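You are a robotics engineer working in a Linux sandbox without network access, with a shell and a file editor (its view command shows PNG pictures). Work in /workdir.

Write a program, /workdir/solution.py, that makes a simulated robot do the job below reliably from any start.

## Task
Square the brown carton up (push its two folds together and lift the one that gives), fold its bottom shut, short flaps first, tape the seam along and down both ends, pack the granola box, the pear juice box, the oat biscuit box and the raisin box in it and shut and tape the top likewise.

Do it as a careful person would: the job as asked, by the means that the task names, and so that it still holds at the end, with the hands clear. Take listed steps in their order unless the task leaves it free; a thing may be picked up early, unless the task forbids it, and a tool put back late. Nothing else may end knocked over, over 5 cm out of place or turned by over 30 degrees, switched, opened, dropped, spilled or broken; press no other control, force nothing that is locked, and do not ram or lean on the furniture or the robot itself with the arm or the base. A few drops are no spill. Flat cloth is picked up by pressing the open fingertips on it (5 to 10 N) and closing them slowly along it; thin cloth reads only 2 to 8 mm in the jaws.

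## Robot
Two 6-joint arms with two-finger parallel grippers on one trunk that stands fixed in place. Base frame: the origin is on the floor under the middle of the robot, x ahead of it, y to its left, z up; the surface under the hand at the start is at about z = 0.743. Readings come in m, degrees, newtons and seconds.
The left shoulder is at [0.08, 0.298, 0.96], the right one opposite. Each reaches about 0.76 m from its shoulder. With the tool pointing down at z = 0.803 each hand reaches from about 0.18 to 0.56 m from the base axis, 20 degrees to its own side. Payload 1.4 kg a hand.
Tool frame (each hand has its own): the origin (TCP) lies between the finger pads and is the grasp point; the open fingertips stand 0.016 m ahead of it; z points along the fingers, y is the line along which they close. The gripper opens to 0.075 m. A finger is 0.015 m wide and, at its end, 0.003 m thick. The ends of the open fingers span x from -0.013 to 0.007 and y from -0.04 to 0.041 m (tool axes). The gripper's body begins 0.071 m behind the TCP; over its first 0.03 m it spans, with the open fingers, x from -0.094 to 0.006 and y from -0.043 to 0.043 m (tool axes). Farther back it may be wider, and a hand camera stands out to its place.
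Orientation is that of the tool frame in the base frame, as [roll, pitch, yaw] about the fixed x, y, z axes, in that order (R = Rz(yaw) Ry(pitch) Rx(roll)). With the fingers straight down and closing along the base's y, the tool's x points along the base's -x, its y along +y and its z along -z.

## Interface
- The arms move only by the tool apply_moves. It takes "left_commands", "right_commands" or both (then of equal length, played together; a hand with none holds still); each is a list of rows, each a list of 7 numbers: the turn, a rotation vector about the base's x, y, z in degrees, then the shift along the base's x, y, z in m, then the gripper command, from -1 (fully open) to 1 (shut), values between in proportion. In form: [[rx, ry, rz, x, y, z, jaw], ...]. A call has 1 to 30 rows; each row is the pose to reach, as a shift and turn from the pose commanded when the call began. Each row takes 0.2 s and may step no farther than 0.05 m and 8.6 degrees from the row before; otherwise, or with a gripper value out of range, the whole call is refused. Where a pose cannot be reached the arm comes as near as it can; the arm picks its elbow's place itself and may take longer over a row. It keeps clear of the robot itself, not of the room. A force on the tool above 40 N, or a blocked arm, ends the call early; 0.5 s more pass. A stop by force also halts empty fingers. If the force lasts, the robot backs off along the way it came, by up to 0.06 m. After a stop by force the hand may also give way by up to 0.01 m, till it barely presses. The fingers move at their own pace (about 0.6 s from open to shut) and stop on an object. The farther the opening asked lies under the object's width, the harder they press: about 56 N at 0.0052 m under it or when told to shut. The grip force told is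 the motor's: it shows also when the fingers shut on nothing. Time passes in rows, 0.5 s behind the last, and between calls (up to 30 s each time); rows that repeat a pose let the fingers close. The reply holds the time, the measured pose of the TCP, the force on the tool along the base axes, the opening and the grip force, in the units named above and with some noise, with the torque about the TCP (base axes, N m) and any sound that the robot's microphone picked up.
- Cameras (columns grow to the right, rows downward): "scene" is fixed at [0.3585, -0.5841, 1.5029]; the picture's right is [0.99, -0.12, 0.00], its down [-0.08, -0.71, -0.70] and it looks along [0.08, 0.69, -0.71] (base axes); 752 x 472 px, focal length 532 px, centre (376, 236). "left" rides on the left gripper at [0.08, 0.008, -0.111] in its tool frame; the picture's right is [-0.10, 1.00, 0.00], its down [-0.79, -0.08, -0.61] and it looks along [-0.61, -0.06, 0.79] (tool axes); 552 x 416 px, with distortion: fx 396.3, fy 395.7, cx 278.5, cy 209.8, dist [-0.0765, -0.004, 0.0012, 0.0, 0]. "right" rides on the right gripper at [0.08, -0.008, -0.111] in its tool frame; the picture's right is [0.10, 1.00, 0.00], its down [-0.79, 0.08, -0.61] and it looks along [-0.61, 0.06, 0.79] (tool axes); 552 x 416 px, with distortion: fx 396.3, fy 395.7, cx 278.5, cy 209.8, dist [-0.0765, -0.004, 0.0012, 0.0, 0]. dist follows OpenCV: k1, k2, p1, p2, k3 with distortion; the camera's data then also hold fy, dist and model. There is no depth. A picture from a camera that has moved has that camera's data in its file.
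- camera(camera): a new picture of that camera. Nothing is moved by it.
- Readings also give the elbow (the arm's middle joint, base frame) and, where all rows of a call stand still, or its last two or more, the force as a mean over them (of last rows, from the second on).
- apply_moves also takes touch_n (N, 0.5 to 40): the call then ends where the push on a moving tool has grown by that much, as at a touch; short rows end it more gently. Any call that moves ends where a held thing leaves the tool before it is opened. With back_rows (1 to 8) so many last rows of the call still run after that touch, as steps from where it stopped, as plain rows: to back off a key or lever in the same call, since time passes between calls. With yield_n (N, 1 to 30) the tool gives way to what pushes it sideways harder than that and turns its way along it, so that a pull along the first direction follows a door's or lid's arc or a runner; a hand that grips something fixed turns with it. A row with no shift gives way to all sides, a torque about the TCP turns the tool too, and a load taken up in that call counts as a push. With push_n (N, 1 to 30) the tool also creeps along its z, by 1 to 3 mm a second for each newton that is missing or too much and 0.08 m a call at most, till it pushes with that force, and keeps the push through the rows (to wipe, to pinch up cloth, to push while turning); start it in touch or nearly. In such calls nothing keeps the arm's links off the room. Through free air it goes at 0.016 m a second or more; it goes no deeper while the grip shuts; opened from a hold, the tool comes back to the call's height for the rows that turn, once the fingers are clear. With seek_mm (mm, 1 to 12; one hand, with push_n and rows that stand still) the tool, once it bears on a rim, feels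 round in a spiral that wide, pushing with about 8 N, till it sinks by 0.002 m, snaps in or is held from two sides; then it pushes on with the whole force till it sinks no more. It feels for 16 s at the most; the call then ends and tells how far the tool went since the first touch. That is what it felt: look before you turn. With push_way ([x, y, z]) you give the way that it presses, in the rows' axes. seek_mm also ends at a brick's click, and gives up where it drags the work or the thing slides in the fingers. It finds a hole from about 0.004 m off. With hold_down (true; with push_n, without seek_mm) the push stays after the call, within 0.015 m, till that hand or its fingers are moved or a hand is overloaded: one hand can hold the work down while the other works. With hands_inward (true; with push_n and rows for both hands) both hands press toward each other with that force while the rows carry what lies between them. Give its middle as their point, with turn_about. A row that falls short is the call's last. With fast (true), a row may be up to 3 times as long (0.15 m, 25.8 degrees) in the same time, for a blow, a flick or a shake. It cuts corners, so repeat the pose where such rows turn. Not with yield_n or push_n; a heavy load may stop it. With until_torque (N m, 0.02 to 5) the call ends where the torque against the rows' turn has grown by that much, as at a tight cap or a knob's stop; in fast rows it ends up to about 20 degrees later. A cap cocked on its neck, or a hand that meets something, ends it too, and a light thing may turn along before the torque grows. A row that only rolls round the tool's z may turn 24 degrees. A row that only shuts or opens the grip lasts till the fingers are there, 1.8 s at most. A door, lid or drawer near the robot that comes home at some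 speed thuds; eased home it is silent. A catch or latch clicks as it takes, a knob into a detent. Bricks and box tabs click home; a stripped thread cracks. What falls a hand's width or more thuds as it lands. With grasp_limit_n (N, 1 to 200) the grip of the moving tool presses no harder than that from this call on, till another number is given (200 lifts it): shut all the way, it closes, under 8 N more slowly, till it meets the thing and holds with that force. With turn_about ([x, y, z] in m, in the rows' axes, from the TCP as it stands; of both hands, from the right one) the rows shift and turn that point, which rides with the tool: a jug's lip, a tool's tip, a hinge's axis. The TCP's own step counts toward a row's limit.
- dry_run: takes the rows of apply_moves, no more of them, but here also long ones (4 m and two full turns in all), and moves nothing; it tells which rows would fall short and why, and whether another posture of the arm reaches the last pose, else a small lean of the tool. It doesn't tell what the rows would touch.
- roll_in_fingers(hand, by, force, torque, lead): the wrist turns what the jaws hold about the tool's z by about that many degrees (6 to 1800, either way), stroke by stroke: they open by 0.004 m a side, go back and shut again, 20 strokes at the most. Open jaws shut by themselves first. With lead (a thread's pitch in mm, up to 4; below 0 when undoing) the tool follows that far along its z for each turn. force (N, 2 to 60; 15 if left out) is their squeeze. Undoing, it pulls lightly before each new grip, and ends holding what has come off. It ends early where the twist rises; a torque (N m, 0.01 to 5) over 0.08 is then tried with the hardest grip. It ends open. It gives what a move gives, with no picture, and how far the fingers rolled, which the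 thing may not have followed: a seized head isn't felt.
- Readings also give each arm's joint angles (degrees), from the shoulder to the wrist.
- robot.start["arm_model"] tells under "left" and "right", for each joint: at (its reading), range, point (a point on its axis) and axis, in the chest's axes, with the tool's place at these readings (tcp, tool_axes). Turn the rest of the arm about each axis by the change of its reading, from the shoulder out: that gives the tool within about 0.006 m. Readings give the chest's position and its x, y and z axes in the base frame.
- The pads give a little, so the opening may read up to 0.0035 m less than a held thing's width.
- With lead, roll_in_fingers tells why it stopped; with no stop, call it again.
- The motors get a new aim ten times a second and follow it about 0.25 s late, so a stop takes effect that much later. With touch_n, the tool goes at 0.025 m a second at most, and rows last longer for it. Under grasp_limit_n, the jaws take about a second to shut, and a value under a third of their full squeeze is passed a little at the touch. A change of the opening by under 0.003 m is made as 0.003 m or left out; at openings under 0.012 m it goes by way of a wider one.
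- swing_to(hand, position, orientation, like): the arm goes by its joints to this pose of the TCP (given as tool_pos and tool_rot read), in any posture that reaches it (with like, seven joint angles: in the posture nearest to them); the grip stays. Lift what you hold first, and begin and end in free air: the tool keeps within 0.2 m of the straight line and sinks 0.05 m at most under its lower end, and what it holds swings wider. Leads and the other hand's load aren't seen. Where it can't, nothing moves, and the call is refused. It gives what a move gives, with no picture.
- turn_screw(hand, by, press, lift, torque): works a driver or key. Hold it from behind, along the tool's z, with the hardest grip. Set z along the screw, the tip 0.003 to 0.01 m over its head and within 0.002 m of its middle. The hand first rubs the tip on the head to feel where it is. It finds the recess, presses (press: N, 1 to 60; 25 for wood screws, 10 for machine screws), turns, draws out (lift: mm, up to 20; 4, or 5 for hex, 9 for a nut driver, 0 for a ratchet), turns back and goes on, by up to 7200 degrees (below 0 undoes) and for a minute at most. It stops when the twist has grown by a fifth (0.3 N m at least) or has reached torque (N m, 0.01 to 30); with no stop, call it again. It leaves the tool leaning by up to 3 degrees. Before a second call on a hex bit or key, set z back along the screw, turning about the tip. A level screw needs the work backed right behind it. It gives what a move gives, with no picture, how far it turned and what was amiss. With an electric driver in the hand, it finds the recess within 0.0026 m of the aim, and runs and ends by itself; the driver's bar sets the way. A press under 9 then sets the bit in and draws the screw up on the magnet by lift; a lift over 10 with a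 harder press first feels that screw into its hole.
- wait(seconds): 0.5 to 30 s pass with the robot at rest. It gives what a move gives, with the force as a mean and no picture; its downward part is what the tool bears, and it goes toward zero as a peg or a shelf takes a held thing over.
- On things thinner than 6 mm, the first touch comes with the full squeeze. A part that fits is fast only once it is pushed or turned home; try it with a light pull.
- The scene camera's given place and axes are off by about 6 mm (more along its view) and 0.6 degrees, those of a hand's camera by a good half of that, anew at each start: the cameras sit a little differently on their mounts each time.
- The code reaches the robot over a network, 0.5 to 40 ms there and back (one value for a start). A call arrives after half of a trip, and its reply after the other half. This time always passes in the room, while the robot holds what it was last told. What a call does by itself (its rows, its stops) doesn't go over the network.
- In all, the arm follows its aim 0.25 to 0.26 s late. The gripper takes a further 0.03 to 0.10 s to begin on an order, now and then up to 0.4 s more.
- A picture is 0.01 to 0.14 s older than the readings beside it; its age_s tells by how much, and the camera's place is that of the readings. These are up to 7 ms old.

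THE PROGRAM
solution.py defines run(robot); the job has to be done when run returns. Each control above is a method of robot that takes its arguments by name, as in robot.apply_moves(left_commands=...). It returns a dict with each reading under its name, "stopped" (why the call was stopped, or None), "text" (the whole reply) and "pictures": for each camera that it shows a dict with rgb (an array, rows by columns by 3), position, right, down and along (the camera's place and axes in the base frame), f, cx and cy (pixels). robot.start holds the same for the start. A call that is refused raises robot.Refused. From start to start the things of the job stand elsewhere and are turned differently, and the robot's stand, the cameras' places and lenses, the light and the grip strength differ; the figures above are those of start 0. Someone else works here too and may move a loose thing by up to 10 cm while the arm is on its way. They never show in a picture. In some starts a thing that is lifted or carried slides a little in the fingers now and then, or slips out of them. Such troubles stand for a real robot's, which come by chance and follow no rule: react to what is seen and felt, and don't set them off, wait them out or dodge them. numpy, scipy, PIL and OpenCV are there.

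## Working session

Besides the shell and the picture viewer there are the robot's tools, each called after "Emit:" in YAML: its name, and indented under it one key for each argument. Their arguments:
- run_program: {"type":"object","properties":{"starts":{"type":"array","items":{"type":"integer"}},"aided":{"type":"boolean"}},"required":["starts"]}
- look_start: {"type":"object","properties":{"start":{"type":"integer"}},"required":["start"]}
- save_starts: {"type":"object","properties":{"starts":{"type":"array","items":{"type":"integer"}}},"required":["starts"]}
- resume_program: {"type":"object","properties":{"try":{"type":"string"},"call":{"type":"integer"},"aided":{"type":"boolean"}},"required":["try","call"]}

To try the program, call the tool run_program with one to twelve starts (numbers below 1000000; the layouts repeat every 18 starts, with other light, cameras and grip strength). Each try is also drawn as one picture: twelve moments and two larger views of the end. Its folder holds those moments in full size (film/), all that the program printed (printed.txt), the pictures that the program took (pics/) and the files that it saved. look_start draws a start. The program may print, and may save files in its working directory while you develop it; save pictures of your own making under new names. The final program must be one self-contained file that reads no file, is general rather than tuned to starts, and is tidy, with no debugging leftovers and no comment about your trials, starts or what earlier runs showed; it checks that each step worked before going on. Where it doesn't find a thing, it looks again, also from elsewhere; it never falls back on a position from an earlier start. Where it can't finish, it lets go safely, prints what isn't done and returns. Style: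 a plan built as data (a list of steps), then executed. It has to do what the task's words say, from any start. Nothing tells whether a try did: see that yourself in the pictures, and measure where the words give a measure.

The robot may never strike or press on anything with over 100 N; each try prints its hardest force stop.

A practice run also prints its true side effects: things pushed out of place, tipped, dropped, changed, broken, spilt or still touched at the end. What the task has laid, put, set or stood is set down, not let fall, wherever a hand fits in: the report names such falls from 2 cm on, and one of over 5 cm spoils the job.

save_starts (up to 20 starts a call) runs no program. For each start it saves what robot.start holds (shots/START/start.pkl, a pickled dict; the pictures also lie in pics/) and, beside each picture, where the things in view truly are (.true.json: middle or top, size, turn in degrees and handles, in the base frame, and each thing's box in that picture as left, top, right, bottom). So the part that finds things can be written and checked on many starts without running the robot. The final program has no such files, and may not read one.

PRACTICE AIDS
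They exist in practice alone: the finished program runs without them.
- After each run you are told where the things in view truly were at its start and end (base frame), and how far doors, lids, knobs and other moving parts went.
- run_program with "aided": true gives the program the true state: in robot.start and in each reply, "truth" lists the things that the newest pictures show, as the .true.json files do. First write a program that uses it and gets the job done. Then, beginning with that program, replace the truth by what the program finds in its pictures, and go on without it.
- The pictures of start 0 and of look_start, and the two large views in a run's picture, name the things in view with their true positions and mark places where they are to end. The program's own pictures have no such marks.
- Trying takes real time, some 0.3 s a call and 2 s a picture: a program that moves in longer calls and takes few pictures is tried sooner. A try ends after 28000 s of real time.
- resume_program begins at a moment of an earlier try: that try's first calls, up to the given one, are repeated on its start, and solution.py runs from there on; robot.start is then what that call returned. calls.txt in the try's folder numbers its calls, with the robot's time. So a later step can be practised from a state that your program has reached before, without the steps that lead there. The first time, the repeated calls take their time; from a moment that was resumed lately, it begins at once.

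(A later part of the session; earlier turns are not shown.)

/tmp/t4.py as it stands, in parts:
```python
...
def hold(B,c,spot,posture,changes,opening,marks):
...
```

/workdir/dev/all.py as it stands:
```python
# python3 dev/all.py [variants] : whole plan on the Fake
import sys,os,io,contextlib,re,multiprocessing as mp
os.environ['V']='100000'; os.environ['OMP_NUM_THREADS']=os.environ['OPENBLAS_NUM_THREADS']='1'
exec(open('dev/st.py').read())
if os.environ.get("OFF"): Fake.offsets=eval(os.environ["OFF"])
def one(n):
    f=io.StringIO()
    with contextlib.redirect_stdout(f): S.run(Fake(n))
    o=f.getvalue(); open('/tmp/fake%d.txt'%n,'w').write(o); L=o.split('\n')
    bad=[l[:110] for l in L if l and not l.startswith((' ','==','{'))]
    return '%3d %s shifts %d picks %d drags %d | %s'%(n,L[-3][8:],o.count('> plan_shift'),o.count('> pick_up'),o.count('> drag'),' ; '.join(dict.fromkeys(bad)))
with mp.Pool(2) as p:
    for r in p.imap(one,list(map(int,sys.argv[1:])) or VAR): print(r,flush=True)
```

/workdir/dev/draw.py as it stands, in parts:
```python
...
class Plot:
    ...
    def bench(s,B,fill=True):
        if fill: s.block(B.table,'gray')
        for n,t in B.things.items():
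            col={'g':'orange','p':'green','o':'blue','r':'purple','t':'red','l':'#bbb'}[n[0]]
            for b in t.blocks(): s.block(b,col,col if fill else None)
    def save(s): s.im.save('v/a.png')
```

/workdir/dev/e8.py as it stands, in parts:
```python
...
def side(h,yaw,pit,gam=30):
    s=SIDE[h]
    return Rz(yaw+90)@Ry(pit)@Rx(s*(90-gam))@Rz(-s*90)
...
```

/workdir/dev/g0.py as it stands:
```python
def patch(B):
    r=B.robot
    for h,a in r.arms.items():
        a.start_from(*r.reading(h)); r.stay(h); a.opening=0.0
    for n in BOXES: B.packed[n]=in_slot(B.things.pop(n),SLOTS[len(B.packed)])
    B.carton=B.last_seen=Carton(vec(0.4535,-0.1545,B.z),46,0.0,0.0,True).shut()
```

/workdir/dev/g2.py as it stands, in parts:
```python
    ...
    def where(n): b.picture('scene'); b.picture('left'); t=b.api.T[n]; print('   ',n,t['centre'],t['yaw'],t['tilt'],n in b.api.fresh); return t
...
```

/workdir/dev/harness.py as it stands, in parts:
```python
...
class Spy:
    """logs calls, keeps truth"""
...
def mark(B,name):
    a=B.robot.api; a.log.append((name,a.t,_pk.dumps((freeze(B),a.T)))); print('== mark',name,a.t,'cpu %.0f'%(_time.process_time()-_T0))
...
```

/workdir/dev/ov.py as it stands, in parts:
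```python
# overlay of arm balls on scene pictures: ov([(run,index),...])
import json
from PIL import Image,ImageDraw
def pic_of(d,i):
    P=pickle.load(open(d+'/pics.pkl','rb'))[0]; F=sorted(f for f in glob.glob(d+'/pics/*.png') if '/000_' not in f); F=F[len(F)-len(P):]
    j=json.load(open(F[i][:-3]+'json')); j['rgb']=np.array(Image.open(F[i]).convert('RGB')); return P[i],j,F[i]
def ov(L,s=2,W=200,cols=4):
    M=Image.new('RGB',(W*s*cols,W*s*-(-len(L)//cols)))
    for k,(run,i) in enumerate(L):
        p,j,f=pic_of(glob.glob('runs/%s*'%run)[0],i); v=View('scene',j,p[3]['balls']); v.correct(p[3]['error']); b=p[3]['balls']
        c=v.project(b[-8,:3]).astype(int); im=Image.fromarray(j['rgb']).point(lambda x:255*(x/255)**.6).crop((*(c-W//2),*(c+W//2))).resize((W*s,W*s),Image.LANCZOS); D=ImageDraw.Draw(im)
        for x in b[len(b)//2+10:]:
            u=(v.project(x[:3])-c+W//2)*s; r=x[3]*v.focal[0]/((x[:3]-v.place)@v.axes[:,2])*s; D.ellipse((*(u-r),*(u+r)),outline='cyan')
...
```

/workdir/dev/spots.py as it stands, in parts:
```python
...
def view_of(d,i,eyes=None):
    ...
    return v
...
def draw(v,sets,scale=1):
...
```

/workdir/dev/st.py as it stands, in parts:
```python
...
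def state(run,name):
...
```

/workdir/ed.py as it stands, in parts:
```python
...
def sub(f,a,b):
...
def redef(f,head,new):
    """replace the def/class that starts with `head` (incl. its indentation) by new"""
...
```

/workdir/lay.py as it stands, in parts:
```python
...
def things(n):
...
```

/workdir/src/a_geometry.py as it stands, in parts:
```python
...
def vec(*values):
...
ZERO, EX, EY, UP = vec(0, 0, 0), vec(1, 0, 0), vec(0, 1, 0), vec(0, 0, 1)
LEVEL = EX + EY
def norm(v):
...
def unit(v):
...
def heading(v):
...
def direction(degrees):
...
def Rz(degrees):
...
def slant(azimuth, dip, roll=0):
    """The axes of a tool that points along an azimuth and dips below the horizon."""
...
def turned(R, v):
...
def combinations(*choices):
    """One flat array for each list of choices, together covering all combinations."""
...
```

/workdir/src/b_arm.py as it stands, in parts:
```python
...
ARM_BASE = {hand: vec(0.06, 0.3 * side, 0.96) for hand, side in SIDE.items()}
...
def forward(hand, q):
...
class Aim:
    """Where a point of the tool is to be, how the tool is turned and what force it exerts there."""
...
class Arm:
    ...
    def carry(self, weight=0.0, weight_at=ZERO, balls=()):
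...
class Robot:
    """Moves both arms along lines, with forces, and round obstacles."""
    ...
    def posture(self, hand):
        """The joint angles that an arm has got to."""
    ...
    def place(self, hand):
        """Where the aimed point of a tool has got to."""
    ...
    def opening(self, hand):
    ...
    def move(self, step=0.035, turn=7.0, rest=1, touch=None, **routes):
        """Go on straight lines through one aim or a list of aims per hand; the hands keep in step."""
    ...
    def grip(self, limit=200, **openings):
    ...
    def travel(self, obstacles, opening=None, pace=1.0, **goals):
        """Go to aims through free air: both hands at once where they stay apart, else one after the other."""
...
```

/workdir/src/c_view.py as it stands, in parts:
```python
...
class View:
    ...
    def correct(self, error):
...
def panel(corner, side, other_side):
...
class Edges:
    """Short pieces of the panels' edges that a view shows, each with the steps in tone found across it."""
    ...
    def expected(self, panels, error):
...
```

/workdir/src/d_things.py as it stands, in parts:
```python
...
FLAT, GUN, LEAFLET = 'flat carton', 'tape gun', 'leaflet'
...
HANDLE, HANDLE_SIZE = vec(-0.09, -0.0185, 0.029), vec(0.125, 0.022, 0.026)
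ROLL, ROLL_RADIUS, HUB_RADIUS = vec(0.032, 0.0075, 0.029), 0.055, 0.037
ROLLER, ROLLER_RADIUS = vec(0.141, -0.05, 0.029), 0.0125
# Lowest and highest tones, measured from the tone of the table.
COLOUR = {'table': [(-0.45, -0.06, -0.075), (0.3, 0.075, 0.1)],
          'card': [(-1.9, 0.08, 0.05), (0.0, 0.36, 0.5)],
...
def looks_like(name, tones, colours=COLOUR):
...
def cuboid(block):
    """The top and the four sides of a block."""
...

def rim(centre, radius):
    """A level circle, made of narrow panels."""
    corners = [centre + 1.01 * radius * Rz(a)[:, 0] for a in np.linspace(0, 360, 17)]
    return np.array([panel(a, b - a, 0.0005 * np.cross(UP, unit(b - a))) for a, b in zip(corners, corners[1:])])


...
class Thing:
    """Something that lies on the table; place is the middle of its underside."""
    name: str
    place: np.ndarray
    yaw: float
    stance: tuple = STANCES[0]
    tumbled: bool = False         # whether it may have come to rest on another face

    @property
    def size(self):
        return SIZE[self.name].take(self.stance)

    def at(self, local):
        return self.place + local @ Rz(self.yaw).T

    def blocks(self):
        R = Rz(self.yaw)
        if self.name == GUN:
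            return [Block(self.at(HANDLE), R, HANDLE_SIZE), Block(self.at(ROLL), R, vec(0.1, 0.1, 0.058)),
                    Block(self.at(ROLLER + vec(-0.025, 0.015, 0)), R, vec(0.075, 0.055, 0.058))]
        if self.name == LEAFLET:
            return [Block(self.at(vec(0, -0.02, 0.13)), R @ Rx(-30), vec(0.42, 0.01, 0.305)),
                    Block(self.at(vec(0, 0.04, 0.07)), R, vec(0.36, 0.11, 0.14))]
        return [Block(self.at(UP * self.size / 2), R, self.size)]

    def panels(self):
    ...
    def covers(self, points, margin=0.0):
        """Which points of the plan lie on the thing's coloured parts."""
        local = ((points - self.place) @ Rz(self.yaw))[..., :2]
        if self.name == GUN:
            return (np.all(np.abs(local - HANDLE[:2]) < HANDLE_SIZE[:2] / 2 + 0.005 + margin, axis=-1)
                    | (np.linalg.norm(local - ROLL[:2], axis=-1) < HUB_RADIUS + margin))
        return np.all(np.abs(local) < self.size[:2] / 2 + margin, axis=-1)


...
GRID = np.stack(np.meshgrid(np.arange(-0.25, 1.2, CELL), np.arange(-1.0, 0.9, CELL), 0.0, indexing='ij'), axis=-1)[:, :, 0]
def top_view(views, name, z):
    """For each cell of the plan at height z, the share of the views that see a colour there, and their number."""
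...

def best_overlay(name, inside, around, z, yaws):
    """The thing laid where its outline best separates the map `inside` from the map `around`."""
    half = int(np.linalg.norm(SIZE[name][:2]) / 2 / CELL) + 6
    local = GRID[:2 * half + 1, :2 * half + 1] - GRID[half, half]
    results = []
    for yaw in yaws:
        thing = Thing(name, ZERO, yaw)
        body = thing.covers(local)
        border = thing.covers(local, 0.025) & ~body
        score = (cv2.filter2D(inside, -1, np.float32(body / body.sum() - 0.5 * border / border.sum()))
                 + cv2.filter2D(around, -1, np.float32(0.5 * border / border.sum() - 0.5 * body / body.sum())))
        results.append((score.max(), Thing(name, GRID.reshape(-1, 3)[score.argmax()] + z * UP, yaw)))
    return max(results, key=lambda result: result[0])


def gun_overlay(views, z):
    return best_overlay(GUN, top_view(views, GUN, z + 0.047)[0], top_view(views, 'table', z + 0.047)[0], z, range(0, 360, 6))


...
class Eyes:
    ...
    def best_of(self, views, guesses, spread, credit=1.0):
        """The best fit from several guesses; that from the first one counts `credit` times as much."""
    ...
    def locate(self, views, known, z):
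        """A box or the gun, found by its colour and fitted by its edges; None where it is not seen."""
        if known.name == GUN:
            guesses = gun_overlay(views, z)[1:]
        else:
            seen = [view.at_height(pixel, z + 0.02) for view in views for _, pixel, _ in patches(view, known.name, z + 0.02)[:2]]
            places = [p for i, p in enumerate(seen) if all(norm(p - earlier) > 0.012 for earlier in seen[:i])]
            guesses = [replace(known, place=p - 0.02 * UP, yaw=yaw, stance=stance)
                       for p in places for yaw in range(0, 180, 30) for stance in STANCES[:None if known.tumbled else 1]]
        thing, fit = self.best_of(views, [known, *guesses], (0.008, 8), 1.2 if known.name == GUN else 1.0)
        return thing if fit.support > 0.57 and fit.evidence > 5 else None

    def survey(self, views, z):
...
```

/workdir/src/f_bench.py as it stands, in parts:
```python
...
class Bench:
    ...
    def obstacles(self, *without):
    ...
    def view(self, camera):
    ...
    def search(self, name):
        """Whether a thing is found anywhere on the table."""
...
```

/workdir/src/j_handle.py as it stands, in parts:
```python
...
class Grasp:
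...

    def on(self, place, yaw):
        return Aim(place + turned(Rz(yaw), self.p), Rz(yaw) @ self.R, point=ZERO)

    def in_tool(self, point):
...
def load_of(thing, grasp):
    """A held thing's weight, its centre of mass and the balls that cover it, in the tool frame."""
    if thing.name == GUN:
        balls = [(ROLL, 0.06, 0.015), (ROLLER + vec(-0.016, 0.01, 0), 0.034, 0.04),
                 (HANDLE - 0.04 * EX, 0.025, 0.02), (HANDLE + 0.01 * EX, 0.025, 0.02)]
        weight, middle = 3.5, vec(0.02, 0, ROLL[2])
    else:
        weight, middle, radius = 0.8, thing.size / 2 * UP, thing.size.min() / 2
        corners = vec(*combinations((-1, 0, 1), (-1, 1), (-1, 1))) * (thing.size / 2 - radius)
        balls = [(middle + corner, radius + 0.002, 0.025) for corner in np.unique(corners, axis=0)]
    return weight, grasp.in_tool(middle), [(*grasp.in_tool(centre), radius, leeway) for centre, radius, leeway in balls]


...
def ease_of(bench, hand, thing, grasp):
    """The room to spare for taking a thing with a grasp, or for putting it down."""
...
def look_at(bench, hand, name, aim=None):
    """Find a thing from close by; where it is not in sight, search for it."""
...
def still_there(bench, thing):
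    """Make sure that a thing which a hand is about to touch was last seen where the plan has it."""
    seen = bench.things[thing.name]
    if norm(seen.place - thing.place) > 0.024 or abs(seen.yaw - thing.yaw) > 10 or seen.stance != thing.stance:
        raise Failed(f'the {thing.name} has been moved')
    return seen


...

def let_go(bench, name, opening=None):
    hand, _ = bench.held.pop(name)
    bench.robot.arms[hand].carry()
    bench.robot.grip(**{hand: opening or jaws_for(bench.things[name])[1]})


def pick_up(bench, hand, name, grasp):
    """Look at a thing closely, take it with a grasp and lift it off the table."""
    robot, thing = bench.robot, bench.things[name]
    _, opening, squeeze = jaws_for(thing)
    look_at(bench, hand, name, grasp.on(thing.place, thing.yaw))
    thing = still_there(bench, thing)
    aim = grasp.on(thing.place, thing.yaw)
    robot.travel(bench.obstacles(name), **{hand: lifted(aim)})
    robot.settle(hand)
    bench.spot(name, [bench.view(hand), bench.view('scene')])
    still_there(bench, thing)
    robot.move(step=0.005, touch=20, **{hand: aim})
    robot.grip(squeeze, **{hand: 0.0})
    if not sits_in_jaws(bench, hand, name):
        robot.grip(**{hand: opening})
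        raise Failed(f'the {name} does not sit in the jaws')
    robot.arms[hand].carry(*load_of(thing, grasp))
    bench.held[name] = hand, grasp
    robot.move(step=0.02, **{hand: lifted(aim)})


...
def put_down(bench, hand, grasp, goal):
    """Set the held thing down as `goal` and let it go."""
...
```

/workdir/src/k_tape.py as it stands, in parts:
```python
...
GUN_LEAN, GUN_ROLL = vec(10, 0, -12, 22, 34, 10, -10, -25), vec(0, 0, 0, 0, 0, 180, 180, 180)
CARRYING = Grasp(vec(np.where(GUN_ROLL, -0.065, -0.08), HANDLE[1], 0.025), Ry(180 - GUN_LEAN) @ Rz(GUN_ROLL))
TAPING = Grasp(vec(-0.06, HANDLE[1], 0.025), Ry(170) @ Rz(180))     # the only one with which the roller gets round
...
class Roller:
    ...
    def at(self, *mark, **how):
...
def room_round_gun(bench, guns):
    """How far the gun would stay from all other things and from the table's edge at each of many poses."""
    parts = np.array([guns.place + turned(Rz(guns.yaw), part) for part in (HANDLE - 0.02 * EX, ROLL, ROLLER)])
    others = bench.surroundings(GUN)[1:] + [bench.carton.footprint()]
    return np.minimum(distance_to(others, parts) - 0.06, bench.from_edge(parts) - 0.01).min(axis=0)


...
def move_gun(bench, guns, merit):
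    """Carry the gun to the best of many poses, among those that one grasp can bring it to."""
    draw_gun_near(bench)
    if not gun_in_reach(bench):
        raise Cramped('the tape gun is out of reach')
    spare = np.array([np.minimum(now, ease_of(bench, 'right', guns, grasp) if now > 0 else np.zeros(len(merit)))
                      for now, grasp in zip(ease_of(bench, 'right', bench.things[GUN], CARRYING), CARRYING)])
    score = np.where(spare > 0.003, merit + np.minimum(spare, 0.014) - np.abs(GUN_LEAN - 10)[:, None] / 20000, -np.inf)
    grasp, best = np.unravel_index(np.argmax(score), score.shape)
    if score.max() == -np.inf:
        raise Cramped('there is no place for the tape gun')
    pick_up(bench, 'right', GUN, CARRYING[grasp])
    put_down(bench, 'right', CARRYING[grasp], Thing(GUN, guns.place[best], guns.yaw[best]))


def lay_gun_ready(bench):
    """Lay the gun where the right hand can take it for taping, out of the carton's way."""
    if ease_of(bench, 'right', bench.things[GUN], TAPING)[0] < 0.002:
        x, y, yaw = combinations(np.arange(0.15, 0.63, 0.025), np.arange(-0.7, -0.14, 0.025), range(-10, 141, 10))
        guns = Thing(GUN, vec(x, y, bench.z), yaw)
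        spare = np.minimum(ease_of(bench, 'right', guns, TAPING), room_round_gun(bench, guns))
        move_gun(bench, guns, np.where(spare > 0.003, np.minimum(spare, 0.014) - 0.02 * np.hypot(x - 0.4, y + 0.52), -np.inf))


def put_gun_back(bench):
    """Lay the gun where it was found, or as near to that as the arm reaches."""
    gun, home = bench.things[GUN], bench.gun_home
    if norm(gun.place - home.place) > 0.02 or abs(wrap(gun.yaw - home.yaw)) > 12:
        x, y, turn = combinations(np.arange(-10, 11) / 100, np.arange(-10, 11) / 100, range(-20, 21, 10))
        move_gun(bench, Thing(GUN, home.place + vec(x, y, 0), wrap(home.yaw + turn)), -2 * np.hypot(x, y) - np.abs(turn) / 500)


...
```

View /workdir/v/c.png

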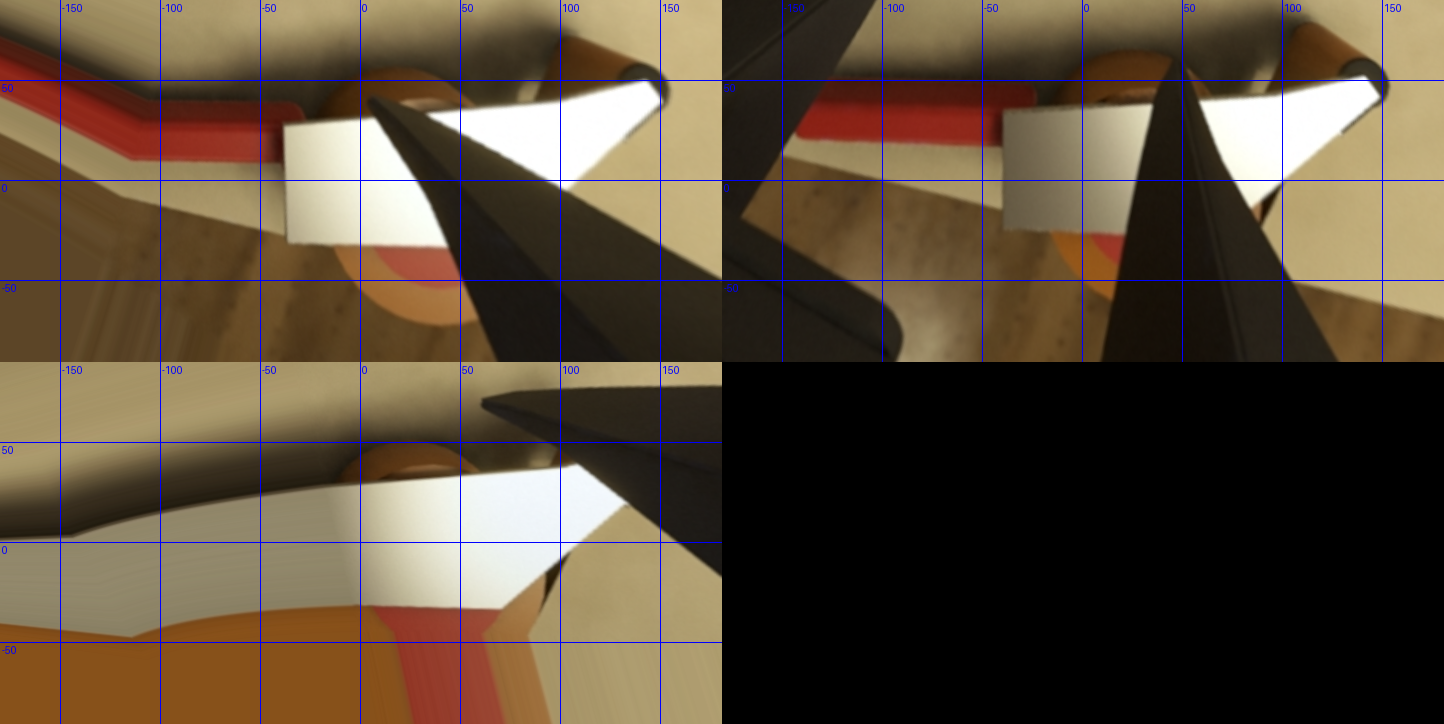

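```bash
cd /workdir && grep -n "\.on(" src/*.py dev/harness.py dev/p.py dev/fake.py dev/all.py | cut -c1-150; grep -n "rim(\|gun_overlay\|best_overlay" src/*.py | cut -c1-170; cp -r src old/src_151; cat > dev/t.py <<'EOF'
exec(open('ed.py').read())
sub('d','''ROLLER, ROLLER_RADIUS = vec(0.141, -0.05, 0.029), 0.0125
''','''ROLLER, ROLLER_RADIUS = vec(0.141, -0.05, 0.029), 0.0125
PLATE = vec((-39, 68, 149, 141, 99, -40), (26, 28, -44, -54, -44, -33), 0) / 1000       # the corners of its underside
''')
redef('d','def rim(','''def rim(corners):
    """A level outline, made of narrow panels; its corners go anticlockwise."""
    sides = np.roll(corners, -1, axis=0) - corners
    return np.array([panel(corner, side, 0.0005 * np.cross(UP, unit(side))) for corner, side in zip(corners, sides)])
''')
sub('d','''    tumbled: bool = False         # whether it may have come to rest on another face
''','''    tumbled: bool = False         # whether it may have come to rest on another face
    face: int = 1                 # -1 for a gun that lies upside down
''')
sub('d','''        return self.place + local @ Rz(self.yaw).T
''','''        return self.place + turned(Rz(self.yaw), local * vec(1, self.face, 1))
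''')
sub('d','''        if self.name == GUN:
            rims = [rim(self.at(ROLL + 0.025 * UP), radius) for radius in (ROLL_RADIUS, HUB_RADIUS)]
            return np.concatenate([cuboid(self.blocks()[0]), *rims])
''','''        if self.name == GUN:
            circles = [ROLL + 0.025 * UP + 1.01 * r * direction(np.arange(0, 360, 22.5)) for r in (ROLL_RADIUS, HUB_RADIUS)]
            outlines = circles if self.face > 0 else [PLATE + self.size * UP]
            return np.concatenate([cuboid(self.blocks()[0]), *(rim(self.at(corners)) for corners in outlines)])
''')
sub('d','''        local = ((points - self.place) @ Rz(self.yaw))[..., :2]
        if self.name == GUN:
            return (np.all(np.abs(local - HANDLE[:2]) < HANDLE_SIZE[:2] / 2 + 0.005 + margin, axis=-1)
                    | (np.linalg.norm(local - ROLL[:2], axis=-1) < HUB_RADIUS + margin))
''','''        local = ((points - self.place) @ Rz(self.yaw))[..., :2] * (1, self.face)
        if self.name == GUN:
            hub = (norm(local - ROLL[:2]) < HUB_RADIUS + margin) & ((self.face > 0) | (local[..., 1] > PLATE[0, 1]))
            return hub | np.all(np.abs(local - HANDLE[:2]) < HANDLE_SIZE[:2] / 2 + 0.005 + margin, axis=-1)
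''')
sub('d','def best_overlay(name, inside, around, z, yaws):','def best_overlay(name, inside, around, z, yaws, face=1):')
sub('d','thing = Thing(name, ZERO, yaw)\n        body','thing = Thing(name, ZERO, yaw, face=face)\n        body')
sub('d','Thing(name, GRID.reshape(-1, 3)[score.argmax()] + z * UP, yaw)','replace(thing, place=GRID.reshape(-1, 3)[score.argmax()] + z * UP)')
redef('d','def gun_overlay(','''def gun_overlay(views, z, face=1):
    red, bare = (top_view(views, name, z + 0.047)[0] for name in (GUN, 'table'))
    return best_overlay(GUN, red, bare, z, range(0, 360, 6), face)
''')
sub('d','''            guesses = gun_overlay(views, z)[1:]
''','''            guesses = [replace(gun_overlay(views, z, face)[1], tumbled=known.tumbled)
                       for face in ((1, -1) if known.tumbled else (known.face,))]
''')
sub('j','''    def on(self, place, yaw):
        return Aim(place + turned(Rz(yaw), self.p), Rz(yaw) @ self.R, point=ZERO)
''','''    def on(self, thing):
        return Aim(thing.at(self.p), Rz(thing.yaw) @ self.R, point=ZERO)
''')
import re,glob
for f in glob.glob('src/*.py'):
    s=open(f).read(); t=re.sub(r'\.on\((\w+)\.place, \1\.yaw\)',r'.on(\1)',s)
    if t!=s: open(f,'w').write(t)
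sub('j','''    return weight, grasp.in_tool(middle), [(*grasp.in_tool(centre), radius, leeway) for centre, radius, leeway in balls]
''','''    mirror = vec(1, thing.face, 1)
    return weight, grasp.in_tool(middle) * mirror, [(*grasp.in_tool(centre) * mirror, *rest) for centre, *rest in balls]
''')
sub('j','''    if norm(seen.place - thing.place) > 0.024 or abs(seen.yaw - thing.yaw) > 10 or seen.stance != thing.stance:
''','''    tipped = (seen.stance, seen.face) != (thing.stance, thing.face)
    if tipped or norm(seen.place - thing.place) > 0.024 or abs(seen.yaw - thing.yaw) > 10:
''')
sub('k','''    parts = np.array([guns.place + turned(Rz(guns.yaw), part) for part in (HANDLE - 0.02 * EX, ROLL, ROLLER)])
''','''    parts = np.array([replace(guns, face=face).at(part)
                      for face in {1, guns.face} for part in (HANDLE - 0.02 * EX, ROLL, ROLLER)])
''')
sub('k','Thing(GUN, guns.place[best], guns.yaw[best])','replace(guns, place=guns.place[best], yaw=guns.yaw[best])')
redef('k','def lay_gun_ready(','''def turn_gun_over(bench):
    """Held loosely in the air, the gun hangs by its weight while the hand swings round to its other side."""
    robot, gun = bench.robot, bench.things[GUN]
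    grasp = CARRYING[np.argmax(ease_of(bench, 'right', gun, CARRYING) - GUN_ROLL)]
    pick_up(bench, 'right', GUN, grasp)
    steep, level = (Aim(gun.place + 0.29 * UP, slant(heading(gun.place - ARM_BASE['right']), dip), point=ZERO) for dip in (70, 0))
    robot.travel(bench.obstacles(GUN), pace=0.7, right=steep)
    for squeeze in (30, 20, 14, 10, 7, 5):
        robot.grip(squeeze, right=0.0)
    robot.move(turn=4, right=level)
    robot.grip(right=0.0)
    gun, grasp = replace(gun, face=1, tumbled=True), replace(grasp, R=TAPING.R)
    hold(bench, 'right', gun, grasp)
    put_down(bench, 'right', grasp, gun)


def lay_gun_ready(bench):
    """Lay the gun right side up where the right hand can take it for taping, out of the carton's way."""
    gun = bench.things[GUN]
    if gun.face < 0 or ease_of(bench, 'right', gun, TAPING)[0] < 0.002:
        x, y, yaw = combinations(np.arange(0.15, 0.63, 0.025), np.arange(-0.7, -0.14, 0.025), range(-10, 141, 10))
        guns = Thing(GUN, vec(x, y, bench.z), yaw, face=gun.face)
        spare = np.minimum(ease_of(bench, 'right', replace(guns, face=1), TAPING), room_round_gun(bench, guns))
        move_gun(bench, guns, np.where(spare > 0.003, np.minimum(spare, 0.014) - 0.02 * np.hypot(x - 0.4, y + 0.52), -np.inf))
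    if gun.face < 0:
        turn_gun_over(bench)
''')
sub('k','''    gun, home = bench.things[GUN], bench.gun_home
''','''    if bench.things[GUN].face < 0:
        lay_gun_ready(bench)
    gun, home = bench.things[GUN], bench.gun_home
''')
sub('j','''def let_go(''','''def hold(bench, hand, thing, grasp):
    bench.things[thing.name], bench.held[thing.name] = thing, (hand, grasp)
    bench.robot.arms[hand].carry(*load_of(thing, grasp))


def let_go(''')
sub('j','''    robot.arms[hand].carry(*load_of(thing, grasp))
    bench.held[name] = hand, grasp
''','''    hold(bench, hand, thing, grasp)
''')
EOF
python3 -c "exec(open('dev/t.py').read())"; grep -n "\.on(" src/*.py | cut -c1-150; sed -n '/^def norm/,+2p' src/a_geometry.py
cat > dev/g1.py <<'EOF'

def gun_report(B,what):
    r=B.robot; B.view('scene'); B.view('right'); g=r.api.now.get('red tape gun'); p,R=forward('right',r.posture('right'))
    print('     ',what,'#%d'%len(r.api.pics),'op',r.opening('right'),'grip',r.reply['right_grip_force'],*(('tilt',g.get('tilt'),'in tool',((vec(*g['centre'])-p)@R*1000).round(),'foot',g['foot_top_z'][0]) if g else ()))
_grip=Robot.grip
def _gp(r,limit=200,**o):
    _grip(r,limit,**o)
    if r.arms['right'].weight: gun_report(_B,'squeeze %s'%limit)
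Robot.grip=_gp
def main(B,done):
    patch(B); B.things[GUN]=Thing(GUN,vec(.4,-.52,B.z),30.0)
    print(B.search(GUN),B.things[GUN])
    mark(B,'found')
    lay_gun_ready(B); mark(B,'ready')
    look_at(B,'right',GUN); print(B.things[GUN],B.robot.api.T['red tape gun'])
EOF
NOFAKE=1 python3 mk.py p,g0,g1 152_start251 survey; python3 -c "import solution"
cat > dev/t.py <<'EOF'
exec(open('dev/spots.py').read())
d='runs/153_start251'; B,T=state('152','survey')
for I in ([0],[1],[2],[0,1,2]):
    V=[view_of(d,i) for i in I]
    for face in (1,-1):
        s,g=gun_overlay(V,.73,face); t,f=B.eyes.best_of(V,[g],(.008,8)); print(I,face,'%.2f'%s,t.place,'%.0f'%t.yaw,'%.2f/%d'%(f.support,f.evidence))
EOF
python3 -c "exec(open('dev/t.py').read())"
```

```text
src/j_handle.py:47:    aim, obstacles = grasp.on(thing.place, thing.yaw), bench.obstacles(thing.name)
src/j_handle.py:96:    look_at(bench, hand, name, grasp.on(thing.place, thing.yaw))
src/j_handle.py:98:    aim = grasp.on(thing.place, thing.yaw)
src/j_handle.py:124:    robot, aim = bench.robot, grasp.on(goal.place, goal.yaw)
src/d_things.py:44:def rim(centre, radius):
src/d_things.py:83:            rims = [rim(self.at(ROLL + 0.025 * UP), radius) for radius in (ROLL_RADIUS, HUB_RADIUS)]
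src/d_things.py:111:def best_overlay(name, inside, around, z, yaws):
src/d_things.py:126:def gun_overlay(views, z):
src/d_things.py:127:    return best_overlay(GUN, top_view(views, GUN, z + 0.047)[0], top_view(views, 'table', z + 0.047)[0], z, range(0, 360, 6))
src/d_things.py:133:    overlays = [best_overlay(FLAT, card, 2 * bare, z, range(yaw, yaw + 20, 4)) for yaw in range(-160, 20, 20)]
src/d_things.py:258:            guesses = gun_overlay(views, z)[1:]
src/d_things.py:286:        score, gun = gun_overlay(views, z)
src/d_things.py:292:        score, leaflet = best_overlay(LEAFLET, strange, bare, z, heading(table.R[:, 0]) - vec(82, 90, 98))
src/j_handle.py:48:    aim, obstacles = grasp.on(thing), bench.obstacles(thing.name)
src/j_handle.py:103:    look_at(bench, hand, name, grasp.on(thing))
src/j_handle.py:105:    aim = grasp.on(thing)
src/j_handle.py:130:    robot, aim = bench.robot, grasp.on(goal)
def norm(v):
    return np.linalg.norm(v, axis=-1)

runs/152_start251 ['27']
[0] 1 0.42 [ 0.428 -0.688  0.73 ] 205 0.19/10
[0] -1 0.61 [ 0.478 -0.692  0.73 ] 21 0.66/24
[1] 1 0.50 [ 0.467 -0.655  0.73 ] 18 0.30/14
[1] -1 0.71 [ 0.474 -0.687  0.73 ] 20 0.53/21
[2] 1 0.19 [ 0.54  -0.355  0.73 ] 42 0.00/0
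[2] -1 0.25 [ 0.571 -0.379  0.73 ] 42 0.02/0
[0, 1, 2] 1 0.44 [ 0.493 -0.657  0.729] 17 0.25/33
[0, 1, 2] -1 0.72 [ 0.478 -0.692  0.73 ] 20 0.65/63
```

```bash
cd /workdir && cat > dev/t.py <<'EOF'
exec(open('dev/spots.py').read())
d='runs/153_start251'; B,T=state('152','survey'); M=Image.new('RGB',(1500,620))
for i in (0,1):
    V=[view_of(d,i)]
    s,g=gun_overlay(V,.73,-1); t,f=B.eyes.best_of(V,[g],(.008,8)); V[0].correct(f.errors[0]); im=draw(V[0],[(t.panels(),'cyan')],2)
    e=Edges(V[0],t.panels(),np.zeros(6),lambda tones: ~looks_like('table', np.maximum(tones, (-0.4, -9, -9))),5); m=e.found-e.expected(t.panels(),np.zeros(6))[:,None]
    w=(e.weight*np.exp(-.5*(m/1.5)**2)).sum(1)
    print([(int(k),int((e.edge==k).sum()),round(float(w[e.edge==k].mean()),1)) for k in np.unique(e.edge)])
    M.paste(im.crop((60,0,660,620) if i==0 else (200,0,1100,620)),(600*i,0))
M.save('v/c.png')
EOF
python3 -c "exec(open('dev/t.py').read())"
```

```text
[(0, 6, 0.8), (1, 1, 0.2), (2, 6, 0.6), (12, 5, 0.1), (13, 1, 0.5), (20, 4, 0.9), (24, 3, 0.8), (28, 1, 1.0), (32, 2, 0.8), (36, 5, 0.7), (40, 3, 0.8)]
[(0, 6, 0.7), (1, 1, 0.0), (2, 6, 0.6), (12, 6, 0.5), (13, 1, 0.0), (20, 3, 0.1), (24, 5, 0.9), (28, 1, 0.9), (32, 3, 0.8), (36, 6, 0.5), (40, 3, 0.1)]
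```

View /workdir/v/c.png

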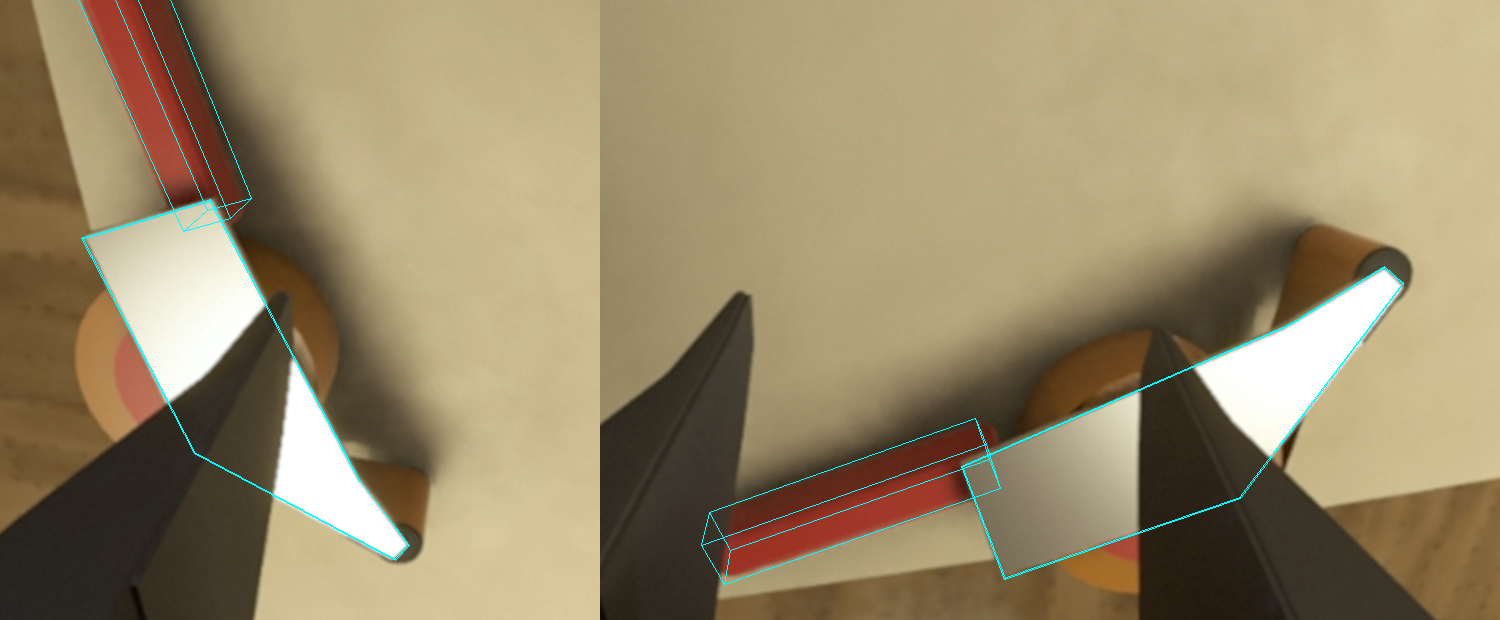

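```bash
cd /workdir && cat > dev/t.py <<'EOF'
exec(open('ed.py').read())
sub('d','''        return thing if fit.support > 0.57 and fit.evidence > 5 else None
''','''        least = 0.57 if thing.face > 0 else 0.47           # the gun's shiny plate may mirror the table's tone
        return thing if fit.support > least and fit.evidence > 5 else None
''')
EOF
python3 -c "exec(open('dev/t.py').read())"; NOFAKE=1 python3 mk.py p,g0,g1 152_start251 survey; python3 -c "import solution"
```

```text
runs/152_start251 ['27']
```

Emit:
resume_program:
  try: "151_start251"
  call: 636
  aided: true

```text
start 251: the program ran to its end; ended at 1278 s after 65 calls; force stops 0; side effects: none; picture: runs/154_start251/film.png
truly, at the start (base frame, m): brown carton middle [0.449, -0.088, 0.733], turned -69.0 degrees; granola box middle [0.242, 0.072, 0.749], turned -106.0 degrees; brown carton inside top [0.408, -0.104, 0.82], turned -69.0 degrees; pear juice box middle [0.348, 0.309, 0.749], turned -173.0 degrees; oat biscuit box middle [0.485, 0.124, 0.746], turned 19.0 degrees; raisin box middle [0.484, 0.245, 0.743], turned -112.0 degrees; brown carton left bottom flap middle [0.353, -0.087, 0.74], turned to 0.0 degrees (shut 90.0, open 0.0); brown carton front bottom flap middle [0.362, -0.121, 0.733], turned to 0.0 degrees (shut 90.0, open 0.0); brown carton left wall middle [0.437, -0.055, 0.74], turned to 2.0 degrees (shut 90.0, open 0.0); brown carton back bottom flap middle [0.423, -0.28, 0.743], turned to 0.0 degrees (shut 90.0, open 0.0); brown carton back wall middle [0.511, -0.246, 0.743], turned to 178.0 degrees (shut 90.0, open 0.0); brown carton left top flap middle [0.521, -0.022, 0.74], turned to 0.0 degrees (shut 90.0, open 0.0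); brown carton front top flap middle [0.537, -0.054, 0.733], turned to 0.0 degrees (shut 90.0, open 0.0); brown carton back top flap middle [0.598, -0.212, 0.743], turned to 0.0 degrees (shut 90.0, open 0.0)
truly, at the end (base frame, m): brown carton back top flap middle [0.423, -0.186, 0.834], turned to 90.2 degrees (shut 90.0, open 0.0); brown carton left top flap middle [0.398, -0.1, 0.831], turned to 90.0 degrees (shut 90.0, open 0.0); brown carton back wall middle [0.393, -0.217, 0.784], turned to 90.2 degrees (shut 90.0, open 0.0); brown carton left wall middle [0.367, -0.07, 0.784], turned to 89.8 degrees (shut 90.0, open 0.0); brown carton front top flap middle [0.484, -0.123, 0.834], turned to 90.3 degrees (shut 90.0, open 0.0); brown carton right top flap middle [0.51, -0.21, 0.831], turned to 90.0 degrees (shut 90.0, open 0.0); brown carton right wall middle [0.541, -0.24, 0.784], turned to 89.8 degrees (shut 90.0, open 0.0)
truly, parts that move: brown carton left bottom flap turns from 90 (shut) to 0 (open) degrees: 0 at the start, 0 to 0 on the way, 0 at the end; brown carton front bottom flap turns from 90 (shut) to 0 (open) degrees: 0 at the start, 0 to 0 on the way, 0 at the end; brown carton left wall turns from 90 (shut) to 0 (open) degrees: 2 at the start, 2 to 89.8 on the way, 89.8 at the end; brown carton back bottom flap turns from 90 (shut) to 0 (open) degrees: 0 at the start, 0 to 0 on the way, 0 at the end; brown carton back wall turns from 90 (shut) to 0 (open) degrees: 178 at the start, 90.2 to 178 on the way, 90.2 at the end; brown carton left top flap turns from 90 (shut) to 0 (open) degrees: 0 at the start, 0 to 90 on the way, 90 at the end; brown carton front top flap turns from 90 (shut) to 0 (open) degrees: 0 at the start, 0 to 90.3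 on the way, 90.3 at the end; brown carton back top flap turns from 90 (shut) to 0 (open) degrees: 0 at the start, 0 to 90.2 on the way, 90.2 at the end
```

```bash
cd /workdir && cut -c1-260 runs/154_start251/out.txt; python3 pv.py 154_251 4 0.7 9 11 15 17 22 32 34 38 2>&1 | tail -1; cp v/a.png v/c.png
```

```text
   spot False tape -71,166,10 | z -0
False Thing(name='tape gun', place=array([ 0.4  , -0.52 ,  0.731]), yaw=30.0, stance=(0, 1, 2), tumbled=True, face=1)
== mark found 1240.6 cpu 5
== mark ready 1240.6 cpu 5
   spot False tape -69,163,11 | z -0
   spot False tape -63,157,12 | z -0
  File "solution.py", line 2764, in run
    try: main(B,done)
  File "solution.py", line 2882, in main
    look_at(B,'right',GUN); print(B.things[GUN],B.robot.api.T['red tape gun'])
  File "solution.py", line 1850, in look_at
    raise Failed(f'the {name} is not found')
<run_path>.Failed: the tape gun is not found

== mark end 1277.8 cpu 11
```

View /workdir/v/c.png

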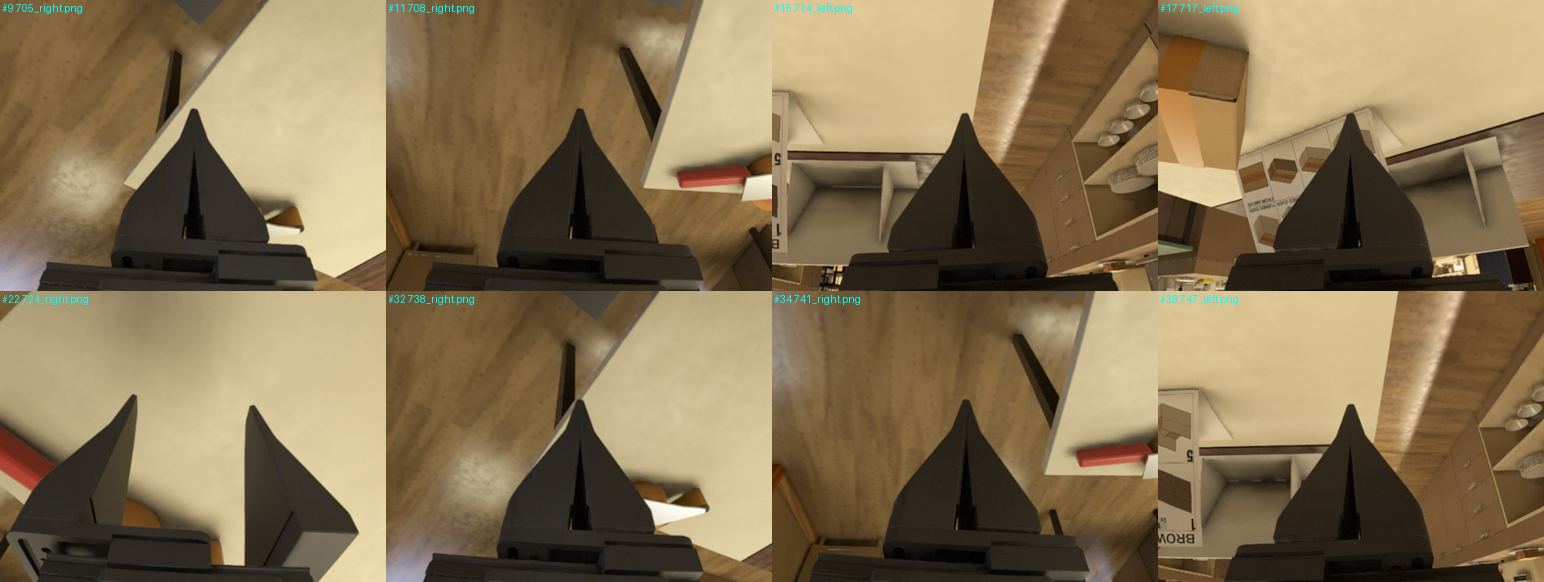

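```bash
cd /workdir && cat > dev/t.py <<'EOF'
exec(open('dev/spots.py').read())
d='runs/154_start251'; B,T=state('152','survey'); true=Thing(GUN,vec(.474,-.689,.73),20.0,face=-1)
for I in (range(21),range(23,44)):
    V=[view_of(d,i) for i in I]
    for face in (1,-1,0):
        s,g=gun_overlay(V,.73,face) if face else (0,true); t,f=B.eyes.best_of(V,[g],(.008,8)); print(face,'%.2f'%s,g.place,g.yaw,'->',t.place,'%.0f'%t.yaw,'%.2f/%d'%(f.support,f.evidence))
    for i,(v,err) in enumerate(zip(V,f.errors)):
        e=Edges(v,t.panels(),err,lambda tones: ~looks_like('table', np.maximum(tones, (-0.4, -9, -9))),5)
        if len(e.edge):
            m=e.found-e.expected(t.panels(),err)[:,None]; w=(e.weight*np.exp(-.5*(m/1.5)**2)).sum(1); print('   ',I[i]+1,v.camera,len(w),'%.2f'%w.mean())
EOF
python3 -c "exec(open('dev/t.py').read())"
```

```text
1 0.57 [ 0.45  -0.635  0.73 ] 18 -> [ 0.446 -0.661  0.73 ] 16 0.32/48
-1 0.88 [ 0.275 -0.685  0.73 ] 192 -> [ 0.287 -0.705  0.73 ] 195 0.37/39
0 0.00 [ 0.474 -0.689  0.73 ] 20.0 -> [ 0.472 -0.684  0.73 ] 20 0.62/66
    7 right 28 0.58
    9 right 4 0.77
    11 right 26 0.66
    16 right 38 0.56
    18 right 11 0.78
1 0.59 [ 0.44  -0.625  0.73 ] 18 -> [ 0.445 -0.653  0.73 ] 15 0.30/49
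-1 0.91 [ 0.27 -0.68  0.73] 192 -> [ 0.28  -0.693  0.73 ] 194 0.39/44
0 0.00 [ 0.474 -0.689  0.73 ] 20.0 -> [ 0.464 -0.675  0.73 ] 18 0.62/73
    30 right 32 0.59
    32 right 8 0.87
    34 right 23 0.65
    39 right 38 0.63
    41 right 17 0.54
```

```bash
cd /workdir && cat > dev/t.py <<'EOF'
exec(open('ed.py').read())
sub('d','''                       for face in ((1, -1) if known.tumbled else (known.face,))]
''','''                       for face in ((1, -1) if known.tumbled else (known.face,))]
            guesses += [replace(gun, place=gun.at(2 * HANDLE * LEVEL), yaw=gun.yaw + 180) for gun in guesses if gun.face < 0]
''')
EOF
python3 -c "exec(open('dev/t.py').read())"; NOFAKE=1 python3 mk.py p,g0,g1 152_start251 survey
cat > dev/t.py <<'EOF'
exec(open('dev/st.py').read())
B,T=state('152','survey'); f=B.robot.api; B.robot.api=Spy(f); B.robot.api.bot=B.robot; S._B=B; Robot.grip=S._grip; patch(B)
B.things[GUN]=Thing(GUN,vec(.474,-.689,B.z),20.0,face=-1)
print(ease_of(B,'right',B.things[GUN],CARRYING))
lay_gun_ready(B); print(B.things[GUN]); put_gun_back(B)
EOF
python3 -c "exec(open('dev/t.py').read())" 2>&1 | tail -20
```

```text
runs/152_start251 ['27']
[ 0.007 -0.014 -0.035  0.027  0.042  0.034  0.001 -0.031]
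  > pick_up tape gun (0.47 -0.69 20) off -0.065 dip 80
  > put_down (0.40 -0.52 20)
  > pick_up tape gun (0.40 -0.52 20) off -0.080 dip 56
  > put_down (0.40 -0.52 20)
Thing(name='tape gun', place=array([ 0.4  , -0.525,  0.731]), yaw=np.float64(20.0), stance=(0, 1, 2), tumbled=True, face=1)
  > pick_up tape gun (0.40 -0.52 20) off -0.080 dip 80
  > put_down (0.52 -0.53 -10)
```

Emit:
resume_program:
  try: "151_start251"
  call: 636
  aided: true

```text
start 251: the program ran to its end; ended at 1307 s after 80 calls; force stops 0; side effects: none; picture: runs/155_start251/film.png
truly, at the start (base frame, m): brown carton middle [0.449, -0.088, 0.733], turned -69.0 degrees; granola box middle [0.242, 0.072, 0.749], turned -106.0 degrees; brown carton inside top [0.408, -0.104, 0.82], turned -69.0 degrees; pear juice box middle [0.348, 0.309, 0.749], turned -173.0 degrees; oat biscuit box middle [0.485, 0.124, 0.746], turned 19.0 degrees; raisin box middle [0.484, 0.245, 0.743], turned -112.0 degrees; brown carton left bottom flap middle [0.353, -0.087, 0.74], turned to 0.0 degrees (shut 90.0, open 0.0); brown carton front bottom flap middle [0.362, -0.121, 0.733], turned to 0.0 degrees (shut 90.0, open 0.0); brown carton left wall middle [0.437, -0.055, 0.74], turned to 2.0 degrees (shut 90.0, open 0.0); brown carton back bottom flap middle [0.423, -0.28, 0.743], turned to 0.0 degrees (shut 90.0, open 0.0); brown carton back wall middle [0.511, -0.246, 0.743], turned to 178.0 degrees (shut 90.0, open 0.0); brown carton left top flap middle [0.521, -0.022, 0.74], turned to 0.0 degrees (shut 90.0, open 0.0); brown carton front top flap middle [0.537, -0.054, 0.733], turned to 0.0 degrees (shut 90.0, open 0.0); brown carton back top flap middle [0.598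, -0.212, 0.743], turned to 0.0 degrees (shut 90.0, open 0.0)
truly, at the end (base frame, m): red tape gun middle [0.444, -0.527, 0.759], turned -48.0 degrees; brown carton right top flap middle [0.51, -0.21, 0.831], turned to 90.0 degrees (shut 90.0, open 0.0); brown carton back top flap middle [0.423, -0.186, 0.834], turned to 90.2 degrees (shut 90.0, open 0.0); brown carton back wall middle [0.393, -0.217, 0.784], turned to 90.2 degrees (shut 90.0, open 0.0); brown carton right wall middle [0.541, -0.24, 0.784], turned to 89.8 degrees (shut 90.0, open 0.0)
truly, parts that move: brown carton left bottom flap turns from 90 (shut) to 0 (open) degrees: 0 at the start, 0 to 0 on the way, 0 at the end; brown carton front bottom flap turns from 90 (shut) to 0 (open) degrees: 0 at the start, 0 to 0 on the way, 0 at the end; brown carton left wall turns from 90 (shut) to 0 (open) degrees: 2 at the start, 2 to 89.8 on the way, 89.8 at the end; brown carton back bottom flap turns from 90 (shut) to 0 (open) degrees: 0 at the start, 0 to 0 on the way, 0 at the end; brown carton back wall turns from 90 (shut) to 0 (open) degrees: 178 at the start, 90.2 to 178 on the way, 90.2 at the end; brown carton left top flap turns from 90 (shut) to 0 (open) degrees: 0 at the start, 0 to 90 on the way, 90 at the end; brown carton front top flap turns from 90 (shut) to 0 (open) degrees: 0 at the start, 0 to 90.3 on the way, 90.3 at the end; brown carton back top flap turns from 90 (shut) to 0 (open) degrees: 0 at the start, 0 to 90.2 on the way, 90.2 at the end
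```

```bash
cd /workdir && cut -c1-260 runs/155_start251/out.txt
```

```text
   spot True tape -1,1,-0 | z -0
True Thing(name='tape gun', place=array([ 0.47 , -0.684,  0.731]), yaw=np.float64(19.91361328509106), stance=(0, 1, 2), tumbled=True, face=-1)
== mark found 1240.5 cpu 5
  > pick_up tape gun (0.47 -0.68 20) off -0.080 dip 80
   spot True tape 3,-4,1 | z -0
   spot True tape 1,-4,3 | z -0
  > put_down (0.40 -0.52 20)
  > pick_up tape gun (0.40 -0.52 20) off -0.080 dip 56
   spot True tape -0,-0,1 | z -0
   spot True tape -2,-4,3 | z -0
      squeeze 30 #31 op 0.0219 grip 30.8 tilt 166 in tool [-65. -21.  44.] foot 0.93
      squeeze 20 #33 op 0.0219 grip 20.0 tilt 134 in tool [-34. -20.  74.] foot 0.827
      squeeze 14 #35 op 0.0219 grip 15.2 tilt 134 in tool [-34. -20.  74.] foot 0.827
      squeeze 10 #37 op 0.0219 grip 10.3 tilt 134 in tool [-34. -20.  75.] foot 0.827
      squeeze 7 #39 op 0.0219 grip 9.8 tilt 134 in tool [-34. -20.  75.] foot 0.826
      squeeze 5 #41 op 0.0219 grip 4.5 tilt 134 in tool [-33. -21.  74.] foot 0.826
   !! 1305.2 apply_moves ['heard: thud', 'stopped in row 2 (right hand): the held thing left the tool; the commanded pose is now the measured one']
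  File "solution.py", line 365, in play
    played = self.send({hand: rows[hand][:30] for hand in paths}, options)
  File "solution.py", line 389, in send
    self.halt(stopped or 'a pose is out of reach')
  File "solution.py", line 398, in halt
    raise Failed(f'the arms have stopped: {why}')
<run_path>.Failed: the arms have stopped: stopped in row 2 (right hand): the held thing left the tool; the commanded pose is now the measured one

== mark end 1306.7 cpu 11
```

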